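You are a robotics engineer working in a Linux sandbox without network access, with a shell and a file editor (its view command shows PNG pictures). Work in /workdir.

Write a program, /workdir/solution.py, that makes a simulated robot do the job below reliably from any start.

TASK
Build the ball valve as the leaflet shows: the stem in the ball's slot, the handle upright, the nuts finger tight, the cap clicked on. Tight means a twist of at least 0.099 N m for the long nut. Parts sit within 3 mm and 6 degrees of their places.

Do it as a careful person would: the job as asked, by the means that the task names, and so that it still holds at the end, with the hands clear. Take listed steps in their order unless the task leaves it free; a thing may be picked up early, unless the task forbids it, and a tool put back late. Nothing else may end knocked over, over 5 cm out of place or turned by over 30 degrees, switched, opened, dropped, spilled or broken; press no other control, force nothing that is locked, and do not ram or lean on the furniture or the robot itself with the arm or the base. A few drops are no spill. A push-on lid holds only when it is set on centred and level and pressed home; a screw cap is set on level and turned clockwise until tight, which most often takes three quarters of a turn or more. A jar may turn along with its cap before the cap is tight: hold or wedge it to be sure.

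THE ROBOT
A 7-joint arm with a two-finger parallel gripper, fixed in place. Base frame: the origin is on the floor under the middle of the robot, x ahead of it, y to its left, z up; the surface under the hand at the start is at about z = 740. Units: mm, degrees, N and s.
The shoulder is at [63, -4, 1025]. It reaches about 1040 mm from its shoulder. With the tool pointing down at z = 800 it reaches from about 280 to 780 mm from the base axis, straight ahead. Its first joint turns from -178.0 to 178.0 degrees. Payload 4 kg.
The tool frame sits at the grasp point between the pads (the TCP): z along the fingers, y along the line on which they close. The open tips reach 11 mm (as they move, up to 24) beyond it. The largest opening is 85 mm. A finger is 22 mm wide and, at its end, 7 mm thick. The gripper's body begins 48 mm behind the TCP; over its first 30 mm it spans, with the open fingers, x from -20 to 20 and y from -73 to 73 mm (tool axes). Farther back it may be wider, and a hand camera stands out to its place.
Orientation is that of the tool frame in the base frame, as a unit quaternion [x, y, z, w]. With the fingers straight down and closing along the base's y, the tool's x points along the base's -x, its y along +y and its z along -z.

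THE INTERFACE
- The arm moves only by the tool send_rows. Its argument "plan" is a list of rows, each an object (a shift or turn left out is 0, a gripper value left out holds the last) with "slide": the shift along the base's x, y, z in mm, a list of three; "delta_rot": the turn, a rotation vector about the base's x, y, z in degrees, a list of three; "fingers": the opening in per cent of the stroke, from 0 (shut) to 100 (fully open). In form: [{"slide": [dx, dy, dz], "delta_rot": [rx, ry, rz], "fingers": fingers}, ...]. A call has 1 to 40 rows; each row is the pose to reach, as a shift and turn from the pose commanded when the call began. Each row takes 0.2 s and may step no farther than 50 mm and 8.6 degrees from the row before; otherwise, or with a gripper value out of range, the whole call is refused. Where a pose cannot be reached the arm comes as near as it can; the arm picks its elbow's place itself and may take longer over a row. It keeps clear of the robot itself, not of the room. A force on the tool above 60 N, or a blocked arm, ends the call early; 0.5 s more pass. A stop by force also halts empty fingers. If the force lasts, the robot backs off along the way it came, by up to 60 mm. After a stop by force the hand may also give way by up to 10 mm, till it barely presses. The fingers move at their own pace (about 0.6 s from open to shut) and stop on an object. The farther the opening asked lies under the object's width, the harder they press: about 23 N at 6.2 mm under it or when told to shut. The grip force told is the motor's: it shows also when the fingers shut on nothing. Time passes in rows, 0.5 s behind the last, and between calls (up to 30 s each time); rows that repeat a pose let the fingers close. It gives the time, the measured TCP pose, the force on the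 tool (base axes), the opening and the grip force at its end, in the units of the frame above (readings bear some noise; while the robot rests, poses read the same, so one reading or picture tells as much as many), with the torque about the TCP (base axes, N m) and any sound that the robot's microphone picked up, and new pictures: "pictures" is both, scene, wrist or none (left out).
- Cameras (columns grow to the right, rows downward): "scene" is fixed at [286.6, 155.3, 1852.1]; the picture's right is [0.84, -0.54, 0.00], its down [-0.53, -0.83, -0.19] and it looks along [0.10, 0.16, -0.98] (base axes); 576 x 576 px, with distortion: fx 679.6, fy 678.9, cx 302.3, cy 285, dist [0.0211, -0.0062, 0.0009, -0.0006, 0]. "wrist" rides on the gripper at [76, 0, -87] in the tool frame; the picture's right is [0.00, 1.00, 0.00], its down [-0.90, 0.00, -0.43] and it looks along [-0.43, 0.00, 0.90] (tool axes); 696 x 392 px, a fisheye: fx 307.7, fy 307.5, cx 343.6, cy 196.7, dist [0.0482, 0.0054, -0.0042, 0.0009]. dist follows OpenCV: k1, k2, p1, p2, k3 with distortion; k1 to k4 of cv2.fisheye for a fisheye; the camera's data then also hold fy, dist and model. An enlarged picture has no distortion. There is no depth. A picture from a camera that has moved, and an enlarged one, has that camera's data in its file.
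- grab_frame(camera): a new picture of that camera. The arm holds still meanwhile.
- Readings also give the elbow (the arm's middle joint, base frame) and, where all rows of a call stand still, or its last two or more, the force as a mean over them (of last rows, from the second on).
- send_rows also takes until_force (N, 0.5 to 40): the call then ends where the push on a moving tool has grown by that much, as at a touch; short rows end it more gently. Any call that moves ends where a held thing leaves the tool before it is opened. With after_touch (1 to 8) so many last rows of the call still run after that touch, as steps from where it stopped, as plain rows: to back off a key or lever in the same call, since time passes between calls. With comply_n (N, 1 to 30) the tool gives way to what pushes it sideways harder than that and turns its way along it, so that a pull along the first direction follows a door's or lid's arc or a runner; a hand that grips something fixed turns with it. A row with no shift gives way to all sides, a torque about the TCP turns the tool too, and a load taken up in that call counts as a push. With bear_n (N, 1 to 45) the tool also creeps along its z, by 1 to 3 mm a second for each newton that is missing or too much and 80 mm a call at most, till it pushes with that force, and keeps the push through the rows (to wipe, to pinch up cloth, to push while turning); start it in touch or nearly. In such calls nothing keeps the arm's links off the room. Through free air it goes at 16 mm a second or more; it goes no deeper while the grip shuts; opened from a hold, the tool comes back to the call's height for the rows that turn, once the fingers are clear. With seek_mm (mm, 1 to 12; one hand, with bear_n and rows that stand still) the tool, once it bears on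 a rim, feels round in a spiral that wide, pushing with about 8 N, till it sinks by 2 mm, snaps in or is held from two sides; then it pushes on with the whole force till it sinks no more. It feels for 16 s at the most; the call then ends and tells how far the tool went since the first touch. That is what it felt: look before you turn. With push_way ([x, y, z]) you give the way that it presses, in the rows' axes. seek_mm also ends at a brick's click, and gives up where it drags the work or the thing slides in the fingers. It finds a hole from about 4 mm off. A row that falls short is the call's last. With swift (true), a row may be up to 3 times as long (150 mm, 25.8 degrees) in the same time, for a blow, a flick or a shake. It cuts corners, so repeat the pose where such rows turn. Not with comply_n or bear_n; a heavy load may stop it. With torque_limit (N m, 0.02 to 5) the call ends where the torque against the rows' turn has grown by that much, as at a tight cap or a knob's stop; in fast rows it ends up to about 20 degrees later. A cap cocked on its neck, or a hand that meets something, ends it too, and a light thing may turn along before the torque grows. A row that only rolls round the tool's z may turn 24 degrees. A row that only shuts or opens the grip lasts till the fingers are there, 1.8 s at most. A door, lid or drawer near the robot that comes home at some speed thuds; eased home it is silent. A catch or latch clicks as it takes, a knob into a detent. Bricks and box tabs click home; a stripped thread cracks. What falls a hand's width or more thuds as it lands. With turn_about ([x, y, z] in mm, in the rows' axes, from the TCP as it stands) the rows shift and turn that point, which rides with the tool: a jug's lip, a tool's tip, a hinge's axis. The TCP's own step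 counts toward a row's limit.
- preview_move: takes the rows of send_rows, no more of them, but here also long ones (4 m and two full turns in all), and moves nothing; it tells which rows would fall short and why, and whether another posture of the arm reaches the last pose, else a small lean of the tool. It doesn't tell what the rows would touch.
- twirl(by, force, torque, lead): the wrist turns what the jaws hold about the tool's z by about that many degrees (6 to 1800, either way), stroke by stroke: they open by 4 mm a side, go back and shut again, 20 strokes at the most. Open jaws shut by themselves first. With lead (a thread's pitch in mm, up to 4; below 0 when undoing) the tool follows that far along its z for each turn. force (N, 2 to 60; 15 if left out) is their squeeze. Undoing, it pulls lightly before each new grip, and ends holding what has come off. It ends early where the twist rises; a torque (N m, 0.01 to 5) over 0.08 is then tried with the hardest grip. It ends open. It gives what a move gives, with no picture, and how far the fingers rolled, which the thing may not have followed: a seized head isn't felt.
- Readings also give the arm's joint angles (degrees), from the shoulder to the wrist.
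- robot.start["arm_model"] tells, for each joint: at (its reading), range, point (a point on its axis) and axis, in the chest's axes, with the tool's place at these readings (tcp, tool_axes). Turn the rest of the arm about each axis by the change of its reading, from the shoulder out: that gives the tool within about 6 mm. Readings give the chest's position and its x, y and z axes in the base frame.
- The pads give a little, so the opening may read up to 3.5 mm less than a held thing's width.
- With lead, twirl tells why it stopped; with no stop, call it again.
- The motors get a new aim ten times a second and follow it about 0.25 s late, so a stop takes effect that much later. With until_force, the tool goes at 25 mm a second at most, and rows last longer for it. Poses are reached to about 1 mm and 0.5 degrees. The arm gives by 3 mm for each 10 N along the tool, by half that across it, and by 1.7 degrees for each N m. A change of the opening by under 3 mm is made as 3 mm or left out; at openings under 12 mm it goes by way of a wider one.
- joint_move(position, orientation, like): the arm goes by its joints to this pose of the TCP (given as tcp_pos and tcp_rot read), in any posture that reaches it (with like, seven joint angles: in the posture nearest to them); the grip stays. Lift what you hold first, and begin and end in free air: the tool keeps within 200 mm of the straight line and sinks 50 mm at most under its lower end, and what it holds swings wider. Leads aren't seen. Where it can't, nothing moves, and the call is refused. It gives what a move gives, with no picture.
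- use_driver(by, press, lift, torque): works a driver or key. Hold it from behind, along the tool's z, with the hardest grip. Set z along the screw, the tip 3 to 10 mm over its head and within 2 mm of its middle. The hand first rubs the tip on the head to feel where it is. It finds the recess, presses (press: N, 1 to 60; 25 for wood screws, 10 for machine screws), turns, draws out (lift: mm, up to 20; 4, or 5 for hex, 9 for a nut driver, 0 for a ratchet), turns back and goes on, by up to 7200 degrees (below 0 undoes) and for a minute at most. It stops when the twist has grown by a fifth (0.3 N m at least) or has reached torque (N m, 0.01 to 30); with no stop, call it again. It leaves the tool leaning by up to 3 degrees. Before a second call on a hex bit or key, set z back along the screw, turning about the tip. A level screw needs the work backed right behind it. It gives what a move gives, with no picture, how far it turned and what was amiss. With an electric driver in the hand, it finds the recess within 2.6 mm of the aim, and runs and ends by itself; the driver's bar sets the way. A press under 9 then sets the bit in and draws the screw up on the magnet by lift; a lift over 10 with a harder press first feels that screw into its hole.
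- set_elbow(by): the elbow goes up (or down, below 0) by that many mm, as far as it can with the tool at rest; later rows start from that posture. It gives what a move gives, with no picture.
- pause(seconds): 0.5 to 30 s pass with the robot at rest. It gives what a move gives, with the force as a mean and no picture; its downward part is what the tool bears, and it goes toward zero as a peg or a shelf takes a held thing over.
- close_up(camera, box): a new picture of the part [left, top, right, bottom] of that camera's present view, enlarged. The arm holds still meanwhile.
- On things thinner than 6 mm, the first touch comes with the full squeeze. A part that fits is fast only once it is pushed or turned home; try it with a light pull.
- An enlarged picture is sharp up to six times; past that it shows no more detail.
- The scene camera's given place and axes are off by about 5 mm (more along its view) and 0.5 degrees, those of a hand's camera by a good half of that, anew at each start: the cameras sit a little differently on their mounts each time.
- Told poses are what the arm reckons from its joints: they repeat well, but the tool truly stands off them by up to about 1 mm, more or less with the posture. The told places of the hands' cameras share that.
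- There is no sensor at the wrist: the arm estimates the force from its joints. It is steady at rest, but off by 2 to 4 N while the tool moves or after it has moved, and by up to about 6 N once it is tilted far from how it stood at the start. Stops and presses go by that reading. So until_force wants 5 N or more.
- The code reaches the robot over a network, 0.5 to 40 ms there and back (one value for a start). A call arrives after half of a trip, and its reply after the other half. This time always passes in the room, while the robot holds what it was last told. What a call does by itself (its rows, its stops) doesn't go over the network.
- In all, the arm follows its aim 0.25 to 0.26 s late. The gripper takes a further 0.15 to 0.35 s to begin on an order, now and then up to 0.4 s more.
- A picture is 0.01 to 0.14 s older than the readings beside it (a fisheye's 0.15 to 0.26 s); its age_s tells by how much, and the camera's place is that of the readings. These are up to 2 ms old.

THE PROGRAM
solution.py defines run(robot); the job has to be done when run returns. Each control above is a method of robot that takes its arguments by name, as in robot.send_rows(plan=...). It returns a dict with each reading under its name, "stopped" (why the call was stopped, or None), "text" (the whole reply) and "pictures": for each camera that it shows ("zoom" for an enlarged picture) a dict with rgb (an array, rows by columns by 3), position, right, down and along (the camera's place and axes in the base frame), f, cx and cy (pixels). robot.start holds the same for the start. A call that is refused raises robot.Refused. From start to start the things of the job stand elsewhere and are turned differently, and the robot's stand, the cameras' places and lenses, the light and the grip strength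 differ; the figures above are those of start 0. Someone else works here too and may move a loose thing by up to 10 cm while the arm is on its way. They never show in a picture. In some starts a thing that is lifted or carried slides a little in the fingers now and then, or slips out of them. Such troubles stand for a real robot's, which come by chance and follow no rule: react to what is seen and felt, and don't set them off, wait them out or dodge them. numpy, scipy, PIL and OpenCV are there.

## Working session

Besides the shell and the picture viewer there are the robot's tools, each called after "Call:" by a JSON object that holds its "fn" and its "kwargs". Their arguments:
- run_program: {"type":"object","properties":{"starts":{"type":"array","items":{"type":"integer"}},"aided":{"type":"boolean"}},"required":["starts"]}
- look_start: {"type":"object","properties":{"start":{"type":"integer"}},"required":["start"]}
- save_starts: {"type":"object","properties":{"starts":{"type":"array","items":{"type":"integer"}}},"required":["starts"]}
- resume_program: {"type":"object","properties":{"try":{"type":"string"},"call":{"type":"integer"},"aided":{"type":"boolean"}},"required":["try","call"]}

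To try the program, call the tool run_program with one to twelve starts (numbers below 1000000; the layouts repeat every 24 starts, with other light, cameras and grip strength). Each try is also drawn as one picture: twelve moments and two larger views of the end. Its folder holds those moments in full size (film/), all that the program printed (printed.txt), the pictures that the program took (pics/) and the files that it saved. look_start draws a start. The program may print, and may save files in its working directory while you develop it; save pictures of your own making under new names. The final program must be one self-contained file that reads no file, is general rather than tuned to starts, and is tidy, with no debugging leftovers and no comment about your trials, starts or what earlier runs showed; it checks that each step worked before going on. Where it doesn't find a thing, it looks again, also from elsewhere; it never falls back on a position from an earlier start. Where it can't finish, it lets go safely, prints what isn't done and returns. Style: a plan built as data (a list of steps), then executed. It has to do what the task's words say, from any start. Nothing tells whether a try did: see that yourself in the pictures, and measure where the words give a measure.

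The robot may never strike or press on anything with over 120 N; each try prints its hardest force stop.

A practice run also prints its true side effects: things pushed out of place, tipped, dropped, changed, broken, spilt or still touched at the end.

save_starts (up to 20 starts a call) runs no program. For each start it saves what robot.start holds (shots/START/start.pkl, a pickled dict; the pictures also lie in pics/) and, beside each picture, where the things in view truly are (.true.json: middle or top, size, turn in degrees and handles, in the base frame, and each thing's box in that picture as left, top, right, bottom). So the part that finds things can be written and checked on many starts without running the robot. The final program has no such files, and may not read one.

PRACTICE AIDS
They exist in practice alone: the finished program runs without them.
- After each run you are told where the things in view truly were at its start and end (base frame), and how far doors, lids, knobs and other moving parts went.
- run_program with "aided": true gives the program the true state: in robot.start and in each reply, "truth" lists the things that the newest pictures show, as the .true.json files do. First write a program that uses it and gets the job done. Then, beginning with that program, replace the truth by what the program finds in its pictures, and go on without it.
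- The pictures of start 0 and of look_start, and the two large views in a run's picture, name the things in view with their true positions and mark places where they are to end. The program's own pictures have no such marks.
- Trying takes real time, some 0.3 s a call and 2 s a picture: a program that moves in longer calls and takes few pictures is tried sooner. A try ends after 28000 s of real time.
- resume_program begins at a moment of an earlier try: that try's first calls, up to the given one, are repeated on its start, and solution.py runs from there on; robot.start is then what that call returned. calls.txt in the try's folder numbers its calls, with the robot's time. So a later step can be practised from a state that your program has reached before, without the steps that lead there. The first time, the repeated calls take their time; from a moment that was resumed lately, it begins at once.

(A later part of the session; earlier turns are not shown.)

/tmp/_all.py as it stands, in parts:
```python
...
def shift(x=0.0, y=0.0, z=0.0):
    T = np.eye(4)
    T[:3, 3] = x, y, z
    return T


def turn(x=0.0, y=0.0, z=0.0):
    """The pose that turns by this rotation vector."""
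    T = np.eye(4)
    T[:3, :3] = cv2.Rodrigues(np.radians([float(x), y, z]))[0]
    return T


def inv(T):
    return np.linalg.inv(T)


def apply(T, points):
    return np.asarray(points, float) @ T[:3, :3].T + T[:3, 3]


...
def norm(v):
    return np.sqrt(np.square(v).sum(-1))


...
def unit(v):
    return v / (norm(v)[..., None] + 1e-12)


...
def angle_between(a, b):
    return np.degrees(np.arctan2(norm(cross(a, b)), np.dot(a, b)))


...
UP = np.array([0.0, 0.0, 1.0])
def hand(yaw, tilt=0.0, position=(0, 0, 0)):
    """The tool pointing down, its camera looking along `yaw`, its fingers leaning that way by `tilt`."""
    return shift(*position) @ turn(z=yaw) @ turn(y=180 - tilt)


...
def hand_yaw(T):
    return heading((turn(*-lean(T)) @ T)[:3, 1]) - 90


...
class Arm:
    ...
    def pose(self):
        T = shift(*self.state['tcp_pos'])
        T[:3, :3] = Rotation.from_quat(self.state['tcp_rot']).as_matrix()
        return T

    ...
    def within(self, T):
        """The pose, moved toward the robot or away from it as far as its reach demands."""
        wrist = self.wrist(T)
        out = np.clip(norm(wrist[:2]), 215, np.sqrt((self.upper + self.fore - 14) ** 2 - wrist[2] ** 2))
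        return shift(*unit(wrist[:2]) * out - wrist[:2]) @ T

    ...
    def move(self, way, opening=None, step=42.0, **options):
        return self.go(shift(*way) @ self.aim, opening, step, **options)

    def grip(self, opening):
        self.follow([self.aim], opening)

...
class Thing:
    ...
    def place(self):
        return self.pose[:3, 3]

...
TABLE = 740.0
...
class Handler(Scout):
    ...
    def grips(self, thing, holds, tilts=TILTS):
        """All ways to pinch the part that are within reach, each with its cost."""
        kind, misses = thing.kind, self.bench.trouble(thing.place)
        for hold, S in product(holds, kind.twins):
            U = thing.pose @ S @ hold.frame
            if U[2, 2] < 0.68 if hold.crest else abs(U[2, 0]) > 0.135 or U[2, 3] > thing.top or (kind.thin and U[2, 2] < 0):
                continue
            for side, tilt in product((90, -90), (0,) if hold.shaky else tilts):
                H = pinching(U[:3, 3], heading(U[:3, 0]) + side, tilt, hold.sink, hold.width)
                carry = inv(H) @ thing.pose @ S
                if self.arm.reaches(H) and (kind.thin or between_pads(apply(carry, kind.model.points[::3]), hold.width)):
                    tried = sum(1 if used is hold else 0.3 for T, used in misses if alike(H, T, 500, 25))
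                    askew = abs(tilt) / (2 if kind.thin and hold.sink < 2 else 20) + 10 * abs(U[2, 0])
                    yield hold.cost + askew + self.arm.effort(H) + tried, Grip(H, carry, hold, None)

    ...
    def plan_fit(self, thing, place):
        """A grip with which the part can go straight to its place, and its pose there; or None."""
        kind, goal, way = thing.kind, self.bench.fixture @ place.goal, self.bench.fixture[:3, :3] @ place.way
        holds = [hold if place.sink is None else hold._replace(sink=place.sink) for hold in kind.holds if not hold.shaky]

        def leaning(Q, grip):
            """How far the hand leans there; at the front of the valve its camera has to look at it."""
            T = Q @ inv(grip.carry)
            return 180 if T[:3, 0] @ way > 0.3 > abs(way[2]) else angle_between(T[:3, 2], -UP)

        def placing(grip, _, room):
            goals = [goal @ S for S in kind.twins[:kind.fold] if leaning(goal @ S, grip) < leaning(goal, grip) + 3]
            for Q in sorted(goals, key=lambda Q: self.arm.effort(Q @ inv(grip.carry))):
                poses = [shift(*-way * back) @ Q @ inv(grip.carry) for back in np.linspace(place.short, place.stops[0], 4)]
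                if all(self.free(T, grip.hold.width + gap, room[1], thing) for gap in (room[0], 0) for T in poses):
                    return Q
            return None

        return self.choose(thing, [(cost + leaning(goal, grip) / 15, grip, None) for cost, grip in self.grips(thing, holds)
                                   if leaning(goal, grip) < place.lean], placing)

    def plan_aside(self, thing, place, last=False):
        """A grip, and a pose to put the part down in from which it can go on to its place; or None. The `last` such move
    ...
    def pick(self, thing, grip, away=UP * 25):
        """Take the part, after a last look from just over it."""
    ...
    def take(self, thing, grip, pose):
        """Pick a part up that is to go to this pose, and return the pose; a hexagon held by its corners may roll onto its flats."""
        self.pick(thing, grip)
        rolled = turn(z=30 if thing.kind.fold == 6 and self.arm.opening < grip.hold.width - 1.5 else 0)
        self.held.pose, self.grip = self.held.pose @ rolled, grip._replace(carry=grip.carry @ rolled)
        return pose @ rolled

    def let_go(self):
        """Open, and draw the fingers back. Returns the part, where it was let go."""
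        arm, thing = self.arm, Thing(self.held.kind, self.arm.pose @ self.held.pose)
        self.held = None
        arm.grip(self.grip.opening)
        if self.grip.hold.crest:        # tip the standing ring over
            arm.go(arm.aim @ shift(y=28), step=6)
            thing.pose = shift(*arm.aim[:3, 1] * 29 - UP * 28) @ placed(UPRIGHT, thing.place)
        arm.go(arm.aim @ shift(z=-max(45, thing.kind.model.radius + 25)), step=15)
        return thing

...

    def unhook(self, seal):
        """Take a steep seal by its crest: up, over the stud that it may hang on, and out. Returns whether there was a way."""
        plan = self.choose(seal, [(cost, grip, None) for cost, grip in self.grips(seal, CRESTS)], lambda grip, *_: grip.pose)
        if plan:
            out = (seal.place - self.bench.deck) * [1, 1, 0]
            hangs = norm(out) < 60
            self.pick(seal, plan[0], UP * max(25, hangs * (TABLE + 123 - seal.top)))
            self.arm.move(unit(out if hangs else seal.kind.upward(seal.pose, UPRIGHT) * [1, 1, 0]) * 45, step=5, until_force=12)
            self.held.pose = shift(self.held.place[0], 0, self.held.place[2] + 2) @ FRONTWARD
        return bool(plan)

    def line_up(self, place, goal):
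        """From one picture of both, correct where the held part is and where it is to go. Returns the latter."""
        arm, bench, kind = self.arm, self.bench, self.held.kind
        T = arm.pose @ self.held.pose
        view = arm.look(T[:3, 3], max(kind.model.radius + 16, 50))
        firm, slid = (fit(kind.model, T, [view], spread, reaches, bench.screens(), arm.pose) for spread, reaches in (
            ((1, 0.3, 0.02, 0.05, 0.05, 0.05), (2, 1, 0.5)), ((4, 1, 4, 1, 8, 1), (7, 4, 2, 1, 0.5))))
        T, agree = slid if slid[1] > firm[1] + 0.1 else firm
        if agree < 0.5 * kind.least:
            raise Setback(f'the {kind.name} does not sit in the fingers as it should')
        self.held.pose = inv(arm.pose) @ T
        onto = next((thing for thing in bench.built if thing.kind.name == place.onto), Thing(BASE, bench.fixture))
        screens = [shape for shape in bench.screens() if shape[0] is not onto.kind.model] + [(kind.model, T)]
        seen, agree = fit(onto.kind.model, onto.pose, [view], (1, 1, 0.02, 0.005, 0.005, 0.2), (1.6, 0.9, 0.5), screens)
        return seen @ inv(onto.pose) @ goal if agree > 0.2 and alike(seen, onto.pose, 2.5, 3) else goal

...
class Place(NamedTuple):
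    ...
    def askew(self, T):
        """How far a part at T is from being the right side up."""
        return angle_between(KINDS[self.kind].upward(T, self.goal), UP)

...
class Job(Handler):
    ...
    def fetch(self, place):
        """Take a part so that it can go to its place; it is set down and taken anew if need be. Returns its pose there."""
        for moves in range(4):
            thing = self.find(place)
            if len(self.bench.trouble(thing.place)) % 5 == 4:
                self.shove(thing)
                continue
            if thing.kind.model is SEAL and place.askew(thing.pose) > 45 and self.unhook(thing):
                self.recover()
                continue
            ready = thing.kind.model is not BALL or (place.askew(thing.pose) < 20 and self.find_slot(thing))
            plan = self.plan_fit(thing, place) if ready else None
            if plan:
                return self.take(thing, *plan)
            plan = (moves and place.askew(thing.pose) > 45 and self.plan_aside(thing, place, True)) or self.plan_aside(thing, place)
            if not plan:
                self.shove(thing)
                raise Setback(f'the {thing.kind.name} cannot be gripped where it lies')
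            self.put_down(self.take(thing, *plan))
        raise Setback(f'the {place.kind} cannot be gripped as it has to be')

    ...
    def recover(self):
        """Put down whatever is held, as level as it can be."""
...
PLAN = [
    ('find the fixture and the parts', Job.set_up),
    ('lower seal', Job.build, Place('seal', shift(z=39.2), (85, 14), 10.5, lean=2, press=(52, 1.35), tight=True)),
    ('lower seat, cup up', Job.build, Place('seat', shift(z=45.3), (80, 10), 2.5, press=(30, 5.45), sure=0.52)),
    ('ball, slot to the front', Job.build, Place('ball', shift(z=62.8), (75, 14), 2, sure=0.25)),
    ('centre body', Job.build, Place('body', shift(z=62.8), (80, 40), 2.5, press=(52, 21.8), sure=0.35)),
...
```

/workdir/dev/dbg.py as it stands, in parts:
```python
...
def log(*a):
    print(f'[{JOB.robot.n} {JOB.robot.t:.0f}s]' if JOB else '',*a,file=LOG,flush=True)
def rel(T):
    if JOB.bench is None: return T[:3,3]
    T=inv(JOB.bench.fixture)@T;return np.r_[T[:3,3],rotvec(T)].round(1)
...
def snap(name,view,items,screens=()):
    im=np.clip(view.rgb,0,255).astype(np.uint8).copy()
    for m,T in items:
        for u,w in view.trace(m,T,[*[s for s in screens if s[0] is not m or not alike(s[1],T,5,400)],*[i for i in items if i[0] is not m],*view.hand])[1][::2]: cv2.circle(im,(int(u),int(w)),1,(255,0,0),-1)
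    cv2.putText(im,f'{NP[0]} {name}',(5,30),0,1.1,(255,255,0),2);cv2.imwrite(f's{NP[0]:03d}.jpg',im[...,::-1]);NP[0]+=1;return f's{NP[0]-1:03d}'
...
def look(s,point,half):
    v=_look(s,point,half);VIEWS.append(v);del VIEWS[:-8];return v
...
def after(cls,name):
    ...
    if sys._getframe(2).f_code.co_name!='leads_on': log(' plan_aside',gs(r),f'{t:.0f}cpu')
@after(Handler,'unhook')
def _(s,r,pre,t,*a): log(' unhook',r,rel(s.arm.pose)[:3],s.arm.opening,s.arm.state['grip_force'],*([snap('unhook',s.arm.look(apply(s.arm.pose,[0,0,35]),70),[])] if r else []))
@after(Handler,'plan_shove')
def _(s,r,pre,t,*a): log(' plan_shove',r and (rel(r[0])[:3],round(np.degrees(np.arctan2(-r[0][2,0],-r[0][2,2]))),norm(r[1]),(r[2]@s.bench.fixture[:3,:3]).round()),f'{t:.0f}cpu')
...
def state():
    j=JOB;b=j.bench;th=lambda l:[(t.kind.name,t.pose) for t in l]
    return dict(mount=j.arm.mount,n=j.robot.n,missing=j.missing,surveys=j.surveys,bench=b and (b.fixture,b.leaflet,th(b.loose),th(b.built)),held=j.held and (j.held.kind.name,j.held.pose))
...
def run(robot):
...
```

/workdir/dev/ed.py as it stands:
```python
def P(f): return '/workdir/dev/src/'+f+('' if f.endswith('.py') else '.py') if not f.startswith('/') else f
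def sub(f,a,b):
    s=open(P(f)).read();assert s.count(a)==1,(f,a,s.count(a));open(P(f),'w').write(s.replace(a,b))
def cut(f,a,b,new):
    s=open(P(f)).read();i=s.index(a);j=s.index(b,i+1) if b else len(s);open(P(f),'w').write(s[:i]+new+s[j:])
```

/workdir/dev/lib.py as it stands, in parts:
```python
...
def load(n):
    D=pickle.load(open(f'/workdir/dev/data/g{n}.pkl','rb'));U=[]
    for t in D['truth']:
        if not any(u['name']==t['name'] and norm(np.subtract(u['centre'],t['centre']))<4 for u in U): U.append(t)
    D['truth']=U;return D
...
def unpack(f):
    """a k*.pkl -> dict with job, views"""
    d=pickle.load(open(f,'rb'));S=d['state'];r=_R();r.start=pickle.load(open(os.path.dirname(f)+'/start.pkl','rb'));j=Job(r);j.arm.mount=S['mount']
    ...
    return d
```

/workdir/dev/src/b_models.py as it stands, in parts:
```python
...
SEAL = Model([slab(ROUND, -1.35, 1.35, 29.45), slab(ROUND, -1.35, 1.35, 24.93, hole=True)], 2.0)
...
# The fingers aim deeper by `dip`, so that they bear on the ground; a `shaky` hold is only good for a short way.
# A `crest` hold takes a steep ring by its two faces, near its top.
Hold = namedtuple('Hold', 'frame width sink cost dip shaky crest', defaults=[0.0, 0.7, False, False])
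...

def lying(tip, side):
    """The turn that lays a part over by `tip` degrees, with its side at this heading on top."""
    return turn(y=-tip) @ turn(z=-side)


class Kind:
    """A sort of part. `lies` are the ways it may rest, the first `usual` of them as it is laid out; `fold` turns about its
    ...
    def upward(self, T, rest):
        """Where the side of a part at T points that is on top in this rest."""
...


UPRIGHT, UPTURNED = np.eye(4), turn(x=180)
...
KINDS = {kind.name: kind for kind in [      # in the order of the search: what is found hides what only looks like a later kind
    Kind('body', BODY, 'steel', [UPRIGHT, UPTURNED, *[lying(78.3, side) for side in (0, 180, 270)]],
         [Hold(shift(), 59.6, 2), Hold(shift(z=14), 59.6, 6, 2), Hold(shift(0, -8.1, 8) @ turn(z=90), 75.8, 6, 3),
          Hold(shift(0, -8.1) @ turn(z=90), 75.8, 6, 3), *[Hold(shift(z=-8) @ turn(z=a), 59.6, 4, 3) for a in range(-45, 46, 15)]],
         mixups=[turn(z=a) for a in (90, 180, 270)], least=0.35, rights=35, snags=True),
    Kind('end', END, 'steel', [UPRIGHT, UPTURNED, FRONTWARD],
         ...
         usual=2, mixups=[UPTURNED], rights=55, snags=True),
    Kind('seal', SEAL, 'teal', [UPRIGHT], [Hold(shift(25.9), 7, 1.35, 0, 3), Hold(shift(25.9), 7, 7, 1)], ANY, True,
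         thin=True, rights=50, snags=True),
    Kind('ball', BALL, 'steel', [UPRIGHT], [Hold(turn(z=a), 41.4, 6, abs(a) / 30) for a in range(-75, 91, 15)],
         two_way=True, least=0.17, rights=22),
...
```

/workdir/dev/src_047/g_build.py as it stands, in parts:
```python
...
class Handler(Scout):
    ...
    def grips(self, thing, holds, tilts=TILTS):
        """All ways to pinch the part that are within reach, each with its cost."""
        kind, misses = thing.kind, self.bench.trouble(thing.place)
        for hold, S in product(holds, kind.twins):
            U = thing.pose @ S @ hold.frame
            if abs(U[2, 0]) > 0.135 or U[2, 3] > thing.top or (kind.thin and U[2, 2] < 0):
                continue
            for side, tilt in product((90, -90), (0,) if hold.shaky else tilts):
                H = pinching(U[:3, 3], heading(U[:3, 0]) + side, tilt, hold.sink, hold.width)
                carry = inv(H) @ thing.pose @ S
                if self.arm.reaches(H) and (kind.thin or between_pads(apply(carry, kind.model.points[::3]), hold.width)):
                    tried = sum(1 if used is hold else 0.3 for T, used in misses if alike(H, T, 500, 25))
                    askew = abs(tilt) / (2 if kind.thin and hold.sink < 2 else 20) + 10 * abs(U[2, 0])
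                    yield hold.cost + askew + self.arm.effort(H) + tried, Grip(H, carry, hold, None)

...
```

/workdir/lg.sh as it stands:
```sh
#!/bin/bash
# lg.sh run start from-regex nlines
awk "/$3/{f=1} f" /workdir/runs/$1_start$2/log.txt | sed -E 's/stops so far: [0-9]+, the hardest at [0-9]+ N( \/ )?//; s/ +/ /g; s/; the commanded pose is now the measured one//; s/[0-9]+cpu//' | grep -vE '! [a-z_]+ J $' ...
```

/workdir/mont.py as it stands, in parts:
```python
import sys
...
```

```bash
cd /workdir; python3 mont.py /tmp/a.png 4 0.5 runs/048_start35/s003.jpg runs/048_start35/s004.jpg runs/048_start26/s003.jpg runs/048_start26/s004.jpg runs/048_start30/s003.jpg runs/048_start30/s004.jpg runs/048_start33/s006.jpg runs/048_start33/s007.jpg runs/048_start25/s016.jpg runs/048_start25/s019.jpg runs/048_start25/s020.jpg runs/048_start34/s004.jpg; for s in 25 26 27 28 29 30 31 32 33 34 35; do echo == $s; grep -E "FUZZ| measure seal|unhook True|LOST seal" runs/048_start$s/log.txt | sed -E 's/ +/ /g; s/fits \[[^]]*\]//; s/true-est.*tilt/tilt/; s/yaw.*cpu//' | awk '{k=$4 $3 int($7/3) int($8/3)} k!=p{print} {p=k}' | grep -vE " 15\.[0-9] |tilt (0|180) " | cut -c1-110 | head -12; done
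```

```text
== 25
[56 108s] FUZZ drop seal 13 of 17 [-17.5 5.4 126.3]
[57 110s] LOST seal [ -3.2 0.9 125.9]
[72 148s] measure seal 0.82 [ 66.8 1.5 18.4 -55.6 2.7 -165.5]  tilt 143  s006
[99 191s] measure seal 0.79 [-101.5 -124.4 1.3 -0.1 0. 45.5]  tilt 176  s011
[116 216s] FUZZ drop seal 21 of 25 [-25. 0.9 123.3]
[117 217s] LOST seal [-13.1 0.5 123.3]
[123 226s] measure seal 0.79 [-15.4 6.2 59.3 59.6 -16.5 143.8]  tilt 176  s016
[141 252s] unhook True [-73.1 25.9 142.3] 1.1 0.0 s020
[142 256s] LOST seal [-324.9 -125.1 54.8]
[178 338s] measure seal 0.77 [-32.7 29.8 31.7 -20.7 -42.7 -42.5]  tilt 176  s024
[196 372s] measure seal 0.75 [-32.6 30. 31.7 -20.1 -43. -43.8]  tilt 176  s030
[202 383s] measure seal 0.75 [-32.7 29.9 31.6 -20.3 -42.8 -43.2]  tilt 176  s032
== 26
[57 115s] FUZZ drop seal 14 of 18 [-14.5 5. 127.8]
[58 116s] LOST seal [ -0.1 -0.1 127.7]
[65 130s] measure seal 0.81 [ -9.3 12.7 59.3 49.3 -23.1 116.7]  tilt 45  s004
[96 178s] measure seal 0.83 [ -8.8 12.9 59. 49.3 -24.1 118.3]  tilt 45  s010
[156 268s] measure seal 0.84 [ -9.9 10.1 57.7 46.5 -17.7 126.3]  tilt 40  s020
[175 306s] measure seal 0.89 [ 4.4 2.7 43.4 -11. -3.8 -153.6]  tilt 8  s024
[206 354s] FUZZ drop seal 17 of 21 [-35. 8. 123.3]
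[207 355s] LOST seal [-22.3 5.4 123.7]
[268 498s] measure seal 0.83 [-26.3 33.6 31.2 -21.3 -40.7 -50.9]  tilt 44  s039
== 27
[114 210s] FUZZ drop seal 14 of 18 [ 15. -33.8 124. ]
[115 211s] LOST seal [ 1.5 -3.3 123.9]
[186 369s] FUZZ drop seal 13 of 17 [-10.9 -21.3 123.2]
[187 370s] LOST seal [ -4.5 -11.4 123.6]
[243 510s] measure seal 0.77 [-11.6 150.7 13.3 18.4 -20.2 85.6]  tilt 155  s026
[265 552s] measure seal 0.77 [ -19.8 -157. 26.1 -39.4 -52. -56.5]  tilt 62  s029
[277 569s] unhook True [ -29.3 -125.8 94.3] 3.2 29.5 s031
[299 602s] LOST seal [ 1.3 -3.1 125.1]
[311 630s] measure seal 0.77 [ 27.1 -33.5 30.9 49.1 -22.7 116.9]  tilt 136  s038
== 28
[102 181s] FUZZ drop seat 13 of 17 [ 8.3 -35.7 126.7]
[175 298s] FUZZ drop seat 21 of 25 [-11.1 -8.5 126.7]
[476 861s] FUZZ drop seat 19 of 23 [-29.4 -25.3 126.4]
[520 934s] FUZZ drop seat 12 of 16 [ 16.8 -40.4 126.5]
[625 1093s] FUZZ drop seal 19 of 23 [-21.3 0.4 124.8]
[626 1094s] LOST seal [ -6.9 0.4 125.6]
[632 1102s] measure seal 0.78 [-27.8 -5.4 100.3 -22.7 -16.5 -65.3]  tilt 27  s101
[669 1152s] FUZZ drop seal 15 of 19 [-36.2 -8.6 123.9]
[670 1154s] LOST seal [-22. -5. 124.6]
[677 1164s] measure seal 0.84 [-32.5 -8.3 88.3 -5. -9.6 47.2]  tilt 11  s109
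[700 1194s] measure seal 0.81 [-29.7 -17.8 65.7 16.8 -63.3 27.1]  tilt 65  s114
[712 1211s] unhook True [-64.5 -27. 141.5] 3.1 32.0 s116
== 29
[55 110s] FUZZ drop seal 12 of 16 [-27.3 10. 124.4]
[56 112s] LOST seal [-13.2 5.2 124.4]
[62 123s] measure seal 0.49 [-37.1 25. 30.3 -15. -45. -24.2]  tilt 44  s004
[167 320s] measure seal 0.76 [-37.7 25.2 31.2 -11.1 -43.5 -34. ]  tilt 44  s035
[184 344s] FUZZ drop seal 18 of 22 [-88.8 -88.2 63.7]
[186 346s] LOST seal [ -77.3 -169.8 44.1]
[198 371s] measure seal 0.64 [-123.9 -121.6 19.3 -14.3 -37. -43. ]  tilt 39  s042
== 30
[59 119s] FUZZ drop seal 13 of 17 [-13.2 4.8 124.4]
[60 120s] LOST seal [ -0.5 0.4 124.6]
[66 130s] measure seal 0.83 [ 10.1 -8.1 56.7 -10.7 -35.7 -39.1]  tilt 143  s004
[161 306s] FUZZ drop seal 17 of 21 [-30.8 9.8 123.8]
[162 307s] LOST seal [-14.8 5.5 124. ]
[169 320s] measure seal 0.81 [-41.8 28.7 31.2 -33.9 -8.7 91.1]  tilt 31  s035
== 31
[58 116s] FUZZ drop seal 12 of 16 [-32.4 11. 124.5]
[59 118s] LOST seal [-17.7 6.3 124.9]
[65 133s] measure seal 0.39 [-27.9 34.9 25.6 -17.1 -41.6 -65.6]  tilt 42  s004
[75 161s] measure seal 0.84 [-27.5 34.8 30.5 -20.2 -39.3 -51.1]  tilt 42  s007
[171 329s] FUZZ drop seal 15 of 19 [-25.1 5.6 124.3]
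[172 330s] LOST seal [-11. 2.1 123.9]
[184 366s] measure seal 0.49 [-29. 36.6 34.9 -21.4 -34.1 -67.8]  tilt 43  s040
[190 376s] measure seal 0.8 [-32.6 37.3 30.5 -21.2 -39. -52.5]  tilt 43  s042
[252 538s] measure seal 0.35 [-27.3 32.9 43.7 46.9 2.5 43.2]  tilt 43  s054
== 32
[102 186s] FUZZ drop seat 12 of 16 [ -4.5 23.2 127.9]
[180 314s] FUZZ drop seat 18 of 22 [-20.2 -11. 128.3]
[527 913s] FUZZ drop seat 12 of 16 [ -3.9 43.3 127.9]
[639 1080s] FUZZ drop seal 18 of 22 [-20.1 4.5 124.6]
[640 1082s] LOST seal [ -3.2 0.8 125.6]
[646 1088s] measure seal 0.74 [-12.4 -0.2 88.2 0. 0. 44.3]  tilt 2  s121
[652 1094s] measure seal 0.74 [ -12.2 -0.1 88.3 -0. 0.1 -133.4]  tilt 2  s123
== 33
[56 115s] FUZZ drop seal 12 of 16 [-37.2 12.5 124. ]
[57 116s] LOST seal [-22.4 7.3 123.7]
[63 131s] measure seal 0.19 [-18.6 30.2 44.5 -31.4 -53.2 -60.3]  tilt 52  s004
[72 152s] measure seal 0.77 [-20.8 32.6 33.8 -28.2 -46.8 -55.3]  tilt 52  s007
[102 236s] measure seal 0.53 [-20.1 31.5 32.9 -29.8 -50.3 -55.6]  tilt 52  s017
[108 252s] measure seal 0.79 [-20.7 32.5 33.6 -31.3 -44. -46.9]  tilt 52  s019
[126 309s] measure seal 0.51 [-20.5 31.4 32.7 -29.4 -50.3 -56.4]  tilt 52  s025
[132 328s] measure seal 0.8 [-20.9 32.7 33.5 -24.6 -49.7 -63.6]  tilt 52  s027
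[233 588s] FUZZ drop seal 16 of 20 [-17.5 4.5 124.8]
[234 589s] LOST seal [ -3.4 1.3 124.5]
[240 598s] measure seal 0.73 [-14.2 8. 60.8 61.9 -16.3 137.5]  tilt 48  s051
[258 623s] unhook True [-69.5 30.4 137.8] 4.8 32.5 s055
== 34
[56 113s] FUZZ drop seal 14 of 18 [-18.8 6.1 123.7]
[57 114s] LOST seal [ -3.4 1.5 124. ]
[63 128s] measure seal 0.85 [ -0.7 39.6 51.8 -34.3 2.3 -122. ]  tilt 28  s004
[80 153s] LOST seal [ -3.9 37.9 135.8]
[110 204s] FUZZ drop seal 16 of 20 [-32.9 6.8 121.9]
[111 205s] LOST seal [-18.5 3.6 122.7]
[119 226s] measure seal 0.58 [-21.9 30. 32.3 -24.6 -50.8 -56.1]  tilt 51  s016
[126 239s] measure seal 0.73 [-22.9 30.9 33.5 -24.9 -47.1 -52.1]  tilt 51  s018
[144 278s] measure seal 0.83 [-22.6 30.7 32.4 -26.5 -45.4 -48. ]  tilt 51  s024
[151 295s] measure seal 0.51 [-21.8 29.5 32.7 -26.6 -50.7 -51.9]  tilt 51  s026
[158 309s] measure seal 0.8 [-22.9 31.1 33.3 -25.5 -46.7 -50.6]  tilt 51  s028
[164 321s] measure seal 0.8 [-22.6 30.6 32.9 -25.2 -46.5 -50.8]  tilt 51  s030
== 35
[56 114s] FUZZ drop seal 13 of 17 [-41.2 14.8 122.8]
[57 115s] LOST seal [-29.4 9.8 122.2]
[63 128s] measure seal 0.78 [-36.1 25.9 31.8 -15.9 -43.8 -32.7]  tilt 46  s004
[158 314s] FUZZ drop seal 17 of 21 [-42.5 10.6 123. ]
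[159 315s] LOST seal [-29.5 8.2 122.7]
[165 331s] measure seal 0.68 [-41. 29. 29.5 -9.6 -38.3 -31.2]  tilt 39  s035
[172 349s] measure seal 0.82 [-40.1 14.7 38.3 -1.2 -29.8 -5.5]  tilt 29  s037
```

View /tmp/a.png

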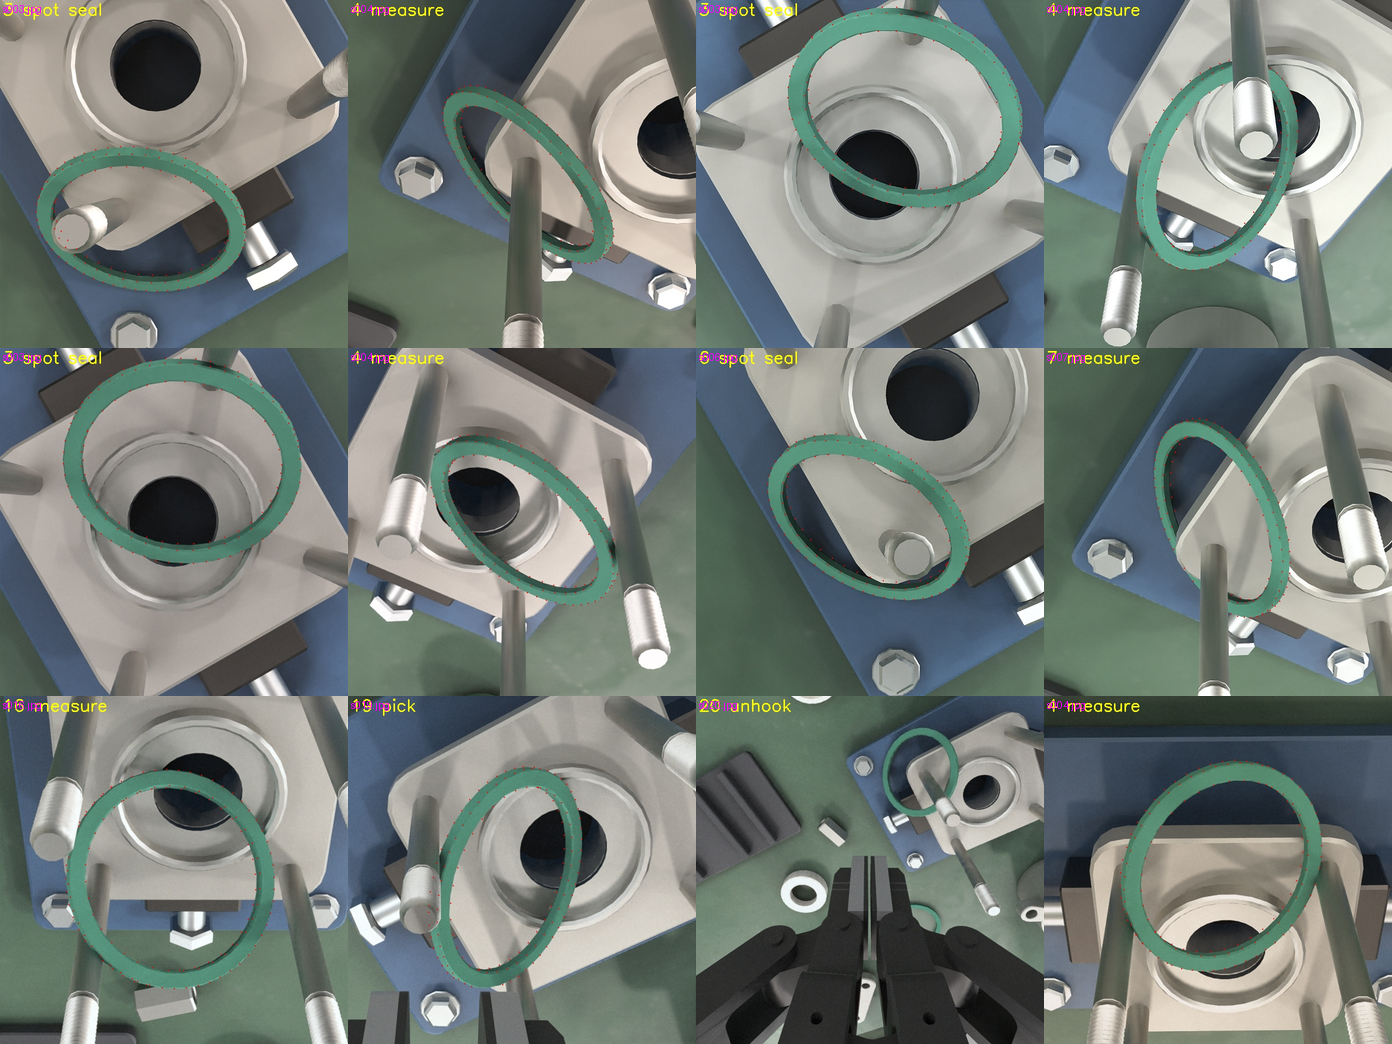

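```bash
cd /workdir; ./lg.sh 048 24 "== 3 ball" 48 190
```

```text
[322 592s] == 3 ball, slot to the front rss354 cpu300
[325 596s] spot ball [0.5]  s038
[328 599s] measure ball 0.2 [-141.6 -56.2 15.8 0.1 -0.1 44.4] fits [0.33, 0.32, 0.32, 0.22] true-est [ 21.68 -129.89 -0.49] tilt 0 yaw -50  s039
[331 602s] slot 0.01 [-141.1 -56.3 15.8 0.1 -0. 19.7] seen from 12 true-est [ 21.18 -129.77 -0.49] tilt 0 yaw -50 s040
[334 607s] slot 0.07 [-140.8 -56.2 15.8 0. -0.1 121.6] seen from -1 true-est [ 20.91 -129.83 -0.49] tilt 0 yaw -50 s041
[339 619s] slot 0.03 [-140.8 -56.2 15.8 0.1 0. -62.3] seen from 4 true-est [ 20.9 -129.84 -0.49] tilt 0 yaw -50 s042
[342 624s] slot 0.03 [-141.1 -55.4 15.8 0.1 0.1 -137.6] seen from -11 true-est [ 21.2 -130.64 -0.49] tilt 0 yaw -50 s043
[346 631s] slot 0.02 [-141. -55.7 15.8 0. -0.1 54.8] seen from 6 true-est [ 21.15 -130.39 -0.49] tilt 0 yaw -50 s044
[350 642s] slot 0.03 [-141.5 -55.2 15.8 0.1 0. -106.9] seen from -12 true-est [ 21.57 -130.87 -0.49] tilt 0 yaw -50 s045
[350 642s] plan_aside w41.4 s6 o51.4 pick yaw -107 tilt 0 roll 54 -> [ -75. -150. 15.8] yaw -105 tilt 0 roll 59 
[360 653s] pick SETBACK the fingers did not get hold of the ball [0.21] s046
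[360 653s] SETBACK the fingers did not get hold of the ball
[360 653s] == retry 3 ball, slot to the front rss354 cpu302
[364 660s] spot ball [0.5]  s047
[367 663s] measure ball 0.32 [-142.3 -57.5 12.8 -2.2 5.4 48.3] fits [0.31, 0.32, 0.34] true-est [ 22.4 -128.54 2.55] tilt 0 yaw -50  s048
[370 666s] slot 0.03 [-142.4 -57.5 12.8 -4.7 3.3 -16.5] seen from 18 true-est [ 22.53 -128.56 2.55] tilt 0 yaw -50 s049
[375 676s] slot 0.01 [-142.6 -57.5 12.8 2.3 6.8 129.6] seen from -9 true-est [ 22.68 -128.56 2.55] tilt 0 yaw -50 s050
[379 686s] slot 0.02 [-142.5 -57.3 12.8 -5.9 1.1 -66.2] seen from 8 true-est [ 22.58 -128.75 2.55] tilt 0 yaw -50 s051
[382 691s] slot 0.04 [-142.5 -57.4 12.8 -6.7 -2.7 -132.5] seen from -16 true-est [ 22.61 -128.68 2.55] tilt 0 yaw -50 s052
[385 698s] slot 0.08 [-142.5 -57.2 12.8 -2.1 5.5 50.3] seen from 11 true-est [ 22.65 -128.82 2.55] tilt 0 yaw -50 s053
[389 708s] slot 0.01 [-142.5 -57.2 12.8 -6.6 -1.4 -111.6] seen from -7 true-est [ 22.59 -128.8 2.55] tilt 0 yaw -50 s054
[389 708s] plan_aside w41.4 s6 o51.4 pick yaw 68 tilt 0 roll -131 -> [-100. -150. 17.] yaw -135 tilt -2 roll 27 
[401 724s] pick g9.6 0.29 moved [ 3.1 -1.5 0. 0. 0. 0. ] op 41.1 carry [-0.45 0. -0.79] s055
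[403 730s] guarded STOP off [ 0.6 -1.1 22.1] F [ 1.91 -0.5 2. ] part [ -99.5 -151.1 37.6]
[404 732s] guarded STOP off [ 0.2 -0.1 13.6] F [-0.42 2.26 1.8 ] part [ -99.9 -150.2 29.1]
[404 732s] SETBACK something lies where the ball was to be put down
[406 736s] guarded end off [-0.3 0.3 0.1] F [0.42 1.13 2.6 ] part [-100.2 -124.7 15.6]
[408 739s] == retry 3 ball, slot to the front rss354 cpu304
[412 745s] spot ball [0.5]  s056
[415 748s] measure ball 0.2 [ -97.2 -127.4 15.8 0.1 -0.1 45.7] fits [0.34, 0.34, 0.34, 0.22] true-est [-26.98 -64.34 -0.5 ] tilt 0 yaw -49  s057
[418 753s] slot 0.02 [ -97.2 -128.1 15.8 0.1 -0. -14.2] seen from 16 true-est [-26.96 -63.57 -0.5 ] tilt 0 yaw -49 s058
[423 763s] slot 0.02 [ -96.6 -128. 15.8 -0. -0.1 137.3] seen from -16 true-est [-27.5 -63.76 -0.5 ] tilt 0 yaw -49 s059
[427 774s] slot 0.09 [ -97.3 -128.5 15.8 0.1 0. -66.9] seen from 8 true-est [-26.84 -63.24 -0.5 ] tilt 0 yaw -49 s060
[430 778s] slot 0.07 [ -97.4 -128.5 15.8 0.1 0.1 -150.5] seen from 2 true-est [-26.73 -63.25 -0.5 ] tilt 0 yaw -49 s061
[433 785s] slot 0.08 [ -97.1 -128.4 15.8 0. -0.1 66.3] seen from -5 true-est [-27.04 -63.33 -0.5 ] tilt 0 yaw -49 s062
[437 795s] slot 0.07 [ -97.2 -128.3 15.8 0.1 0.1 -122.9] seen from 4 true-est [-26.93 -63.38 -0.5 ] tilt 0 yaw -49 s063
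[437 795s] plan_aside w41.4 s6 o51.4 pick yaw -123 tilt 0 roll 40 -> [-175. -75. 15.8] yaw -105 tilt 0 roll 51 
[447 806s] pick SETBACK the fingers did not get hold of the ball [0.2] s064
[447 806s] SETBACK the fingers did not get hold of the ball
[447 806s] == retry 3 ball, slot to the front rss354 cpu306
[451 811s] spot ball [0.53]  s065
[454 814s] measure ball 0.23 [-108.4 -143.7 15.8 0.1 -0.1 41.5] fits [0.32, 0.3, 0.3, 0.25] true-est [-48.97 22.02 -0.43] tilt 0 yaw -49  s066
[457 819s] slot 0.01 [-108.1 -144.1 15.8 0.1 -0. -10.5] seen from 12 true-est [-49.2 22.46 -0.43] tilt 0 yaw -49 s067
[462 829s] slot 0.03 [-107.9 -143.9 15.8 0. -0.1 123.9] seen from -3 true-est [-49.44 22.26 -0.43] tilt 0 yaw -49 s068
[466 839s] slot 0.05 [-108.6 -144. 15.8 0.1 0. -67. ] seen from 9 true-est [-48.78 22.32 -0.43] tilt 0 yaw -49 s069
[469 844s] slot 0.01 [-108.5 -143.9 15.8 0.1 0.1 -159.4] seen from 10 true-est [-48.83 22.26 -0.43] tilt 0 yaw -49 s070
[472 850s] slot 0.03 [-107.9 -143.8 15.8 0. -0.1 62.7] seen from -1 true-est [-49.41 22.12 -0.43] tilt 0 yaw -49 s071
[476 860s] slot 0.06 [-108.2 -143.7 15.8 0.1 0. -113.4] seen from -5 true-est [-49.17 21.99 -0.43] tilt 0 yaw -49 s072
```

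```bash
cd /workdir/dev; cat > /tmp/e.py <<'EOF'
from ed import *
cut('b_models',"# A `crest` hold takes","\n\ndef lying","""# A `slant` hold takes a leaning ring by its wall, at that angle to the ring's plane.
Hold = namedtuple('Hold', 'frame width sink cost dip shaky slant', defaults=[0.0, 0.7, False, 0])
""")
sub('b_models',"""    Kind('seal', SEAL, 'teal', [UPRIGHT], [Hold(shift(25.9), 7, 1.35, 0, 3), Hold(shift(25.9), 7, 7, 1)], ANY, True,
         thin=True, rights=50, snags=True),""","""    Kind('seal', SEAL, 'teal', [UPRIGHT], [Hold(shift(25.9), 7, 1.35, 0, 3), Hold(shift(25.9), 7, 7, 1)]
         + [Hold(shift(26.5) @ turn(y=a), 5.5, sink, 7 - sink, slant=abs(a)) for a in (-30, -15, *range(15, 91, 15)) for sink in (5, 2)],
         ANY, True, thin=True, rights=91, snags=True),""")
sub('g_build',"if U[2, 2] < 0.68 if hold.crest else abs(U[2, 0])","if abs(U[2, 0])")
sub('g_build',"for hold in kind.holds if not hold.shaky]","for hold in kind.holds if not (hold.shaky or hold.slant)]")
sub('g_build',"if self.grip.hold.crest:        # tip the standing ring over","if self.grip.hold.slant > 50:       # tip the standing ring over")
cut('g_build',"    def unhook(self, seal):","    def line_up(","")
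sub('g_build','''        """Pick a part up that is to go to this pose, and return the pose; a hexagon held by its corners may roll onto its flats."""
        self.pick(thing, grip)
''','''        """Pick a part up that is to go to this pose, and return the pose. A seal that hangs on a lug of the body comes off
        over the stud and outward; a hexagon held by its corners may roll onto its flats."""
        out = thing.place - self.bench.deck
        if thing.kind.model is SEAL and norm(out[:2]) < 60 and -35 < out[2] < -8 and thing.place[2] > TABLE + 50:
            self.pick(thing, grip, UP * (TABLE + 123 - thing.top))
            self.arm.move(unit(out * [1, 1, 0]) * 45, step=5, until_force=12)
        else:
            self.pick(thing, grip)
''')
sub('h_job',"""            if thing.kind.model is SEAL and place.askew(thing.pose) > 45 and self.unhook(thing):
                self.recover()
                continue
""","")
cut('/workdir/dev/dbg.py',"@after(Handler,'unhook')","@after(Handler,'plan_shove')","""@after(Handler,'take')
def _(s,r,pre,t,thing,grip,*a):
    if grip.hold.slant: log(' slant',grip.hold.slant,rel(s.arm.pose)[:3],s.arm.opening,s.arm.state['grip_force'],snap('slant',s.arm.look(apply(s.arm.pose,[0,0,35]),70),[(SEAL,s.arm.pose@s.held.pose)]))
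""")
EOF
PYTHONPATH=.:$PYTHONPATH python3 /tmp/e.py
cat > t31.py <<'EOF'
from lib import *
import time,sys
seen=[];kind=KINDS['seal']
tl=lambda T:f'{np.degrees(np.arctan2(-T[2,0],-T[2,2])):.0f}'
for f in sorted(glob.glob(f'../runs/{sys.argv[1]}_start*/k*_measure.pkl')):
    d=pickle.load(open(f,'rb'))
    if d['kind']!='seal': continue
    F=inv(d['state']['bench'][0]);T=F@d['pose'];tilt=angle_between(kind.upward(T,UPRIGHT),UP);run=f.split('/')[2]
    if (tilt<6 and T[2,3]<20) or any(r==run and norm(p-T[:3,3])<5 for r,p in seen): continue
    seen.append((run,T[:3,3]));d=unpack(f);j=d['job'];b=j.bench
    th=min((t for t in b.loose if t.kind is kind),key=lambda t:norm(t.place-d['pose'][:3,3]),default=None)
    if th is None: continue
    j.arm.aim=j.arm.within(b.fixture@hand(90,0,(0,-120,330)));place=PLAN[7 if b.built else 1][2]
    t=time.time();r=j.plan_fit(th,place) or j.plan_aside(th,place)
    print(run[-2:],f[-16:-12],T[:3,3].round(),round(tilt),'->',r and (f'slant {r[0].hold.slant} s{r[0].hold.sink} o{r[0].opening} tilt {tl(r[0].pose)} yaw {hand_yaw(F@r[0].pose):.0f}',apply(F@r[0].pose,[0,0,24]).round(),tl(r[1]@inv(r[0].carry)),round(place.askew(r[1]))),round(time.time()-t,1))
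EOF
python3 t31.py 048
```

```text
25 k006 [67.  2. 18.] 37 -> ('slant 0 s1.35 o17 tilt 0 yaw -3', array([68., 27., 16.]), '30', 7) 1.1
25 k016 [-15.   6.  59.] 45 -> ('slant 15 s5 o15.5 tilt -10 yaw -9', array([-7., 31., 61.]), '30', 14) 1.1
25 k024 [-33.  30.  32.] 46 -> ('slant 30 s5 o15.5 tilt 30 yaw -5', array([-38.,   7.,  43.]), '-7', 30) 1.0
26 k004 [-9. 13. 59.] 45 -> ('slant 30 s5 o15.5 tilt 0 yaw -7', array([ 1., 35., 66.]), '30', 31) 1.0
26 k024 [ 4.  3. 43.] 8 -> ('slant 0 s1.35 o17 tilt 0 yaw -4', array([  3., -23.,  45.]), '7', 5) 1.2
26 k039 [-26.  34.  31.] 44 -> ('slant 30 s5 o10.5 tilt 50 yaw -5', array([-31.,  11.,  47.]), '17', 32) 1.7
27 k026 [-12. 151.  13.] 25 -> ('slant 0 s7 o17 tilt -20 yaw -93', array([ 14., 149.,  11.]), '5', 1) 0.4
27 k029 [ -20. -157.   26.] 62 -> ('slant 60 s5 o15.5 tilt 0 yaw 19', array([ -17., -169.,   45.]), '-4', 62) 1.2
27 k038 [ 27. -33.  31.] 45 -> ('slant 30 s5 o10.5 tilt -50 yaw 1', array([ 29., -12.,  48.]), '-20', 34) 1.7
28 k101 [-28.  -5. 100.] 27 -> ('slant 0 s1.35 o17 tilt 0 yaw -267', array([-54.,  -7., 100.]), '27', 0) 1.0
28 k109 [-33.  -8.  88.] 10 -> ('slant 0 s1.35 o17 tilt 0 yaw -42', array([-15.,  11.,  90.]), '-8', 6) 1.1
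28 k114 [-30. -18.  66.] 65 -> ('slant 60 s2 o12.5 tilt 10 yaw -45', array([-25.,  -4.,  87.]), '-18', 61) 2.1
29 k004 [-37.  25.  30.] 47 -> ('slant 30 s5 o12.5 tilt 50 yaw 7', array([-39.,   1.,  42.]), '10', 27) 1.3
29 k042 [-124. -122.   19.] 39 -> ('slant 0 s1.35 o17 tilt 0 yaw -44', array([-142., -140.,   18.]), '-39', 1) 1.1
30 k004 [10. -8. 57.] 36 -> ('slant 15 s5 o15.5 tilt 0 yaw -195', array([ -0., -32.,  57.]), '30', 14) 1.0
30 k035 [-42.  29.  31.] 31 -> ('slant 15 s5 o15.5 tilt -40 yaw -182', array([-41.,   3.,  39.]), '-11', 14) 1.3
31 k004 [-28.  35.  26.] 42 -> None 2.3
31 k009 [-28.  35.  31.] 43 -> ('slant 30 s2 o10.5 tilt 40 yaw -15', array([-36.,  13.,  44.]), '5', 26) 2.0
31 k042 [-33.  37.  30.] 43 -> None 2.3
31 k054 [-27.  33.  44.] 46 -> ('slant 30 s5 o10.5 tilt -20 yaw -23', array([-13.,  52.,  52.]), '18', 28) 1.4
32 k121 [-12.  -0.  88.] 0 -> ('slant 0 s1.35 o17 tilt 0 yaw 64', array([-36.,  11.,  87.]), '0', 0) 0.4
33 k004 [-19.  30.  45.] 59 -> ('slant 30 s5 o10.5 tilt 30 yaw -96', array([ 6., 34., 50.]), '-24', 27) 1.2
33 k007 [-21.  33.  34.] 52 -> ('slant 30 s5 o10.5 tilt 20 yaw -96', array([ 3., 38., 40.]), '-27', 27) 1.2
33 k051 [-14.   8.  61.] 48 -> ('slant 15 s5 o15.5 tilt -10 yaw -6', array([-7., 33., 65.]), '30', 19) 1.0
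34 k004 [-1. 40. 52.] 28 -> ('slant 0 s1.35 o17 tilt 0 yaw 25', array([-12.,  63.,  51.]), '28', 1) 0.9
34 k016 [-22.  30.  32.] 54 -> ('slant 45 s5 o10.5 tilt 50 yaw 4', array([-27.,  11.,  51.]), '16', 45) 1.6
34 k046 [-22.  26.  52.] 51 -> ('slant 30 s5 o12.5 tilt -20 yaw -7', array([-13.,  47.,  63.]), '22', 33) 1.0
35 k004 [-36.  26.  32.] 46 -> ('slant 15 s5 o15.5 tilt 30 yaw -11', array([-41.,   1.,  40.]), '-13', 19) 0.9
35 k035 [-41.  29.  29.] 39 -> ('slant 30 s2 o10.5 tilt 50 yaw 16', array([-37.,  55.,  26.]), '21', 27) 2.6
35 k037 [-40.  15.  38.] 30 -> ('slant 30 s5 o10.5 tilt 10 yaw 76', array([-18.,   8.,  49.]), '5', 29) 1.5
```

```bash
cd /workdir; python3 mont.py /tmp/a.png 4 0.45 runs/048_start24/s0{38,39,46,55,56,57,64,65}.jpg; grep -nE "survey|FUZZ|LOST|SETBACK|measure seat|inspect|== " runs/048_start24/log.txt | sed -E 's/ +/ /g; s/fits \[[^]]*\]//' | cut -c1-330 | head -34
```

```text
1:[0 0s] == 0 find the fixture and the parts rss106 cpu1
14:[39 58s] survey 54cpu body[107, -207] end[-290, -185] seat[-63, -105] seat[-142, -57] seal[-255, 61] seal[-169, 60] ball[-120, -188] stem[157, -105] handle[260, -100] ring[209, -101] washer[279, 25] washer[231, 25] washer[209, 64] washer[173, 62] nut[47, 96] nut[24, -117] nut[390, 95] nut[400, 3] cap[307, -87] leaflet [ 96.2 
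15:[39 58s] == 1 lower seal rss354 cpu59
29:[85 155s] inspect seal True [0.73] coat [0.52 0.92] [ 0. 0. -1.2 -0.8 -1.1 0. ] true-est [-0.31 1.24 0.41] tilt 0 yaw -27 s005
30:[85 155s] == 2 lower seat, cup up rss354 cpu62
32:[91 164s] measure seat 0.76 [ -62.3 -105. 5.4 0.1 -0.1 45.5]  true-est [-0.95 0.95 -0. ] tilt 0 yaw 154 0cpu s007
35:[102 178s] FUZZ drop seat 11 of 15 [-15.1 -26.5 127.1]
36:[103 179s] LOST seat [ -9.8 -16.3 126.4]
37:[103 179s] SETBACK the seat slipped out of the fingers
38:[103 179s] == retry 2 lower seat, cup up rss354 cpu64
40:[109 196s] measure seat 0.5 [-0.6 -0.5 44.1 -1.5 -9.2 81.4]  true-est [ 2.34 -141.79 -39.62] tilt 180 yaw -42 1cpu s010
43:[145 260s] inspect seat None [0.4, 0.34, 0.41] coat [0.94 0.98] [0. 0. 0. 0. 0. 0.] true-est [ 1.76 -142.26 -40.86] tilt 180 yaw -42 s011
55:[170 292s] survey 101cpu body[107, -207] end[-290, -186] seat[2, -143] seat[-143, -57] seal[-255, 62] ball[-119, -188] stem[156, -105] handle[255, -101] ring[209, -100] washer[231, 25] washer[279, 25] washer[172, 63] washer[210, 67] nut[25, -117] nut[47, 96] nut[390, 95] nut[400, 3] cap[307, -86] leaflet [ 96.2 136.2 0. -0. 0
57:[176 331s] measure seat 0.71 [ 2.2 -143.2 5.4 -166.2 -68.9 -0.1]  true-est [-0.46 0.89 -1.01] tilt 180 yaw -42 0cpu s013
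59:[182 339s] measure seat 0.78 [-141.8 -56.3 5.4 -166.2 -68.9 -0.1]  true-est [-0.64 0.41 -0.99] tilt 180 yaw -20 0cpu s015
65:[202 372s] measure seat 0.73 [-249.2 -74.9 20.9 61.5 80.2 80.3]  true-est [-0.72 0.67 -0.53] tilt 90 yaw -75 0cpu s018
71:[222 400s] measure seat 0.75 [ -51.1 -126.6 5.4 0.1 -0.1 45.5]  true-est [-0.12 0.65 -0.02] tilt 0 yaw -112 0cpu s021
75:[233 413s] FUZZ drop seat 13 of 17 [-24.9 -63.2 127.5]
76:[235 418s] LOST seat [-250. -75.2 30. ]
77:[235 418s] == retry 2 lower seat, cup up rss354 cpu188
81:[248 449s] measure seat 0.02 [-142. -56.2 5.4 30.7 177.3 0.1]  true-est [-0.46 0.29 -0.99] tilt 180 yaw -20 0cpu s026
93:[272 479s] survey 90cpu body[107, -207] end[-290, -185] seat[-34, -84] seat[161, -105] seal[-254, 61] ball[-143, -60] stem[34, -114] handle[259, -94] ring[209, -100] washer[231, 24] washer[279, 25] washer[173, 62] washer[210, 65] nut[47, 96] nut[400, 3] nut[390, 94] nut[446, -143] cap[307, -87] leaflet [ 96.2 136.2 0. -0. 0. 
95:[279 520s] measure seat 0.21 [ 157.8 -103.1 20.9 -68.8 -70.1 70. ]  true-est [-191.37 20.23 -15.41] tilt 0 yaw -74 0cpu s028
98:[288 534s] measure seat 0.22 [ 157.7 -104.1 20.9 68.6 70.4 70.5]  true-est [-191.27 21.28 -15.41] tilt 0 yaw -74 1cpu s031
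100:[295 549s] measure seat 0.75 [-33.1 -83.9 5.4 0.1 -0.1 45. ]  true-est [-0.42 1.08 0.04] tilt 0 yaw -74 0cpu s033
107:[322 592s] inspect seat True [0.34, 0.62] coat [0.86 0.98] [ 0. 0. -0. 0.8 -1.7 -0. ] true-est [0.4 0.52 0.31] tilt 0 yaw -149 s037
108:[322 592s] == 3 ball, slot to the front rss354 cpu300
118:[360 653s] pick SETBACK the fingers did not get hold of the ball [0.21] s046
119:[360 653s] SETBACK the fingers did not get hold of the ball
120:[360 653s] == retry 3 ball, slot to the front rss354 cpu302
133:[404 732s] SETBACK something lies where the ball was to be put down
135:[408 739s] == retry 3 ball, slot to the front rss354 cpu304
145:[447 806s] pick SETBACK the fingers did not get hold of the ball [0.2] s064
146:[447 806s] SETBACK the fingers did not get hold of the ball
```

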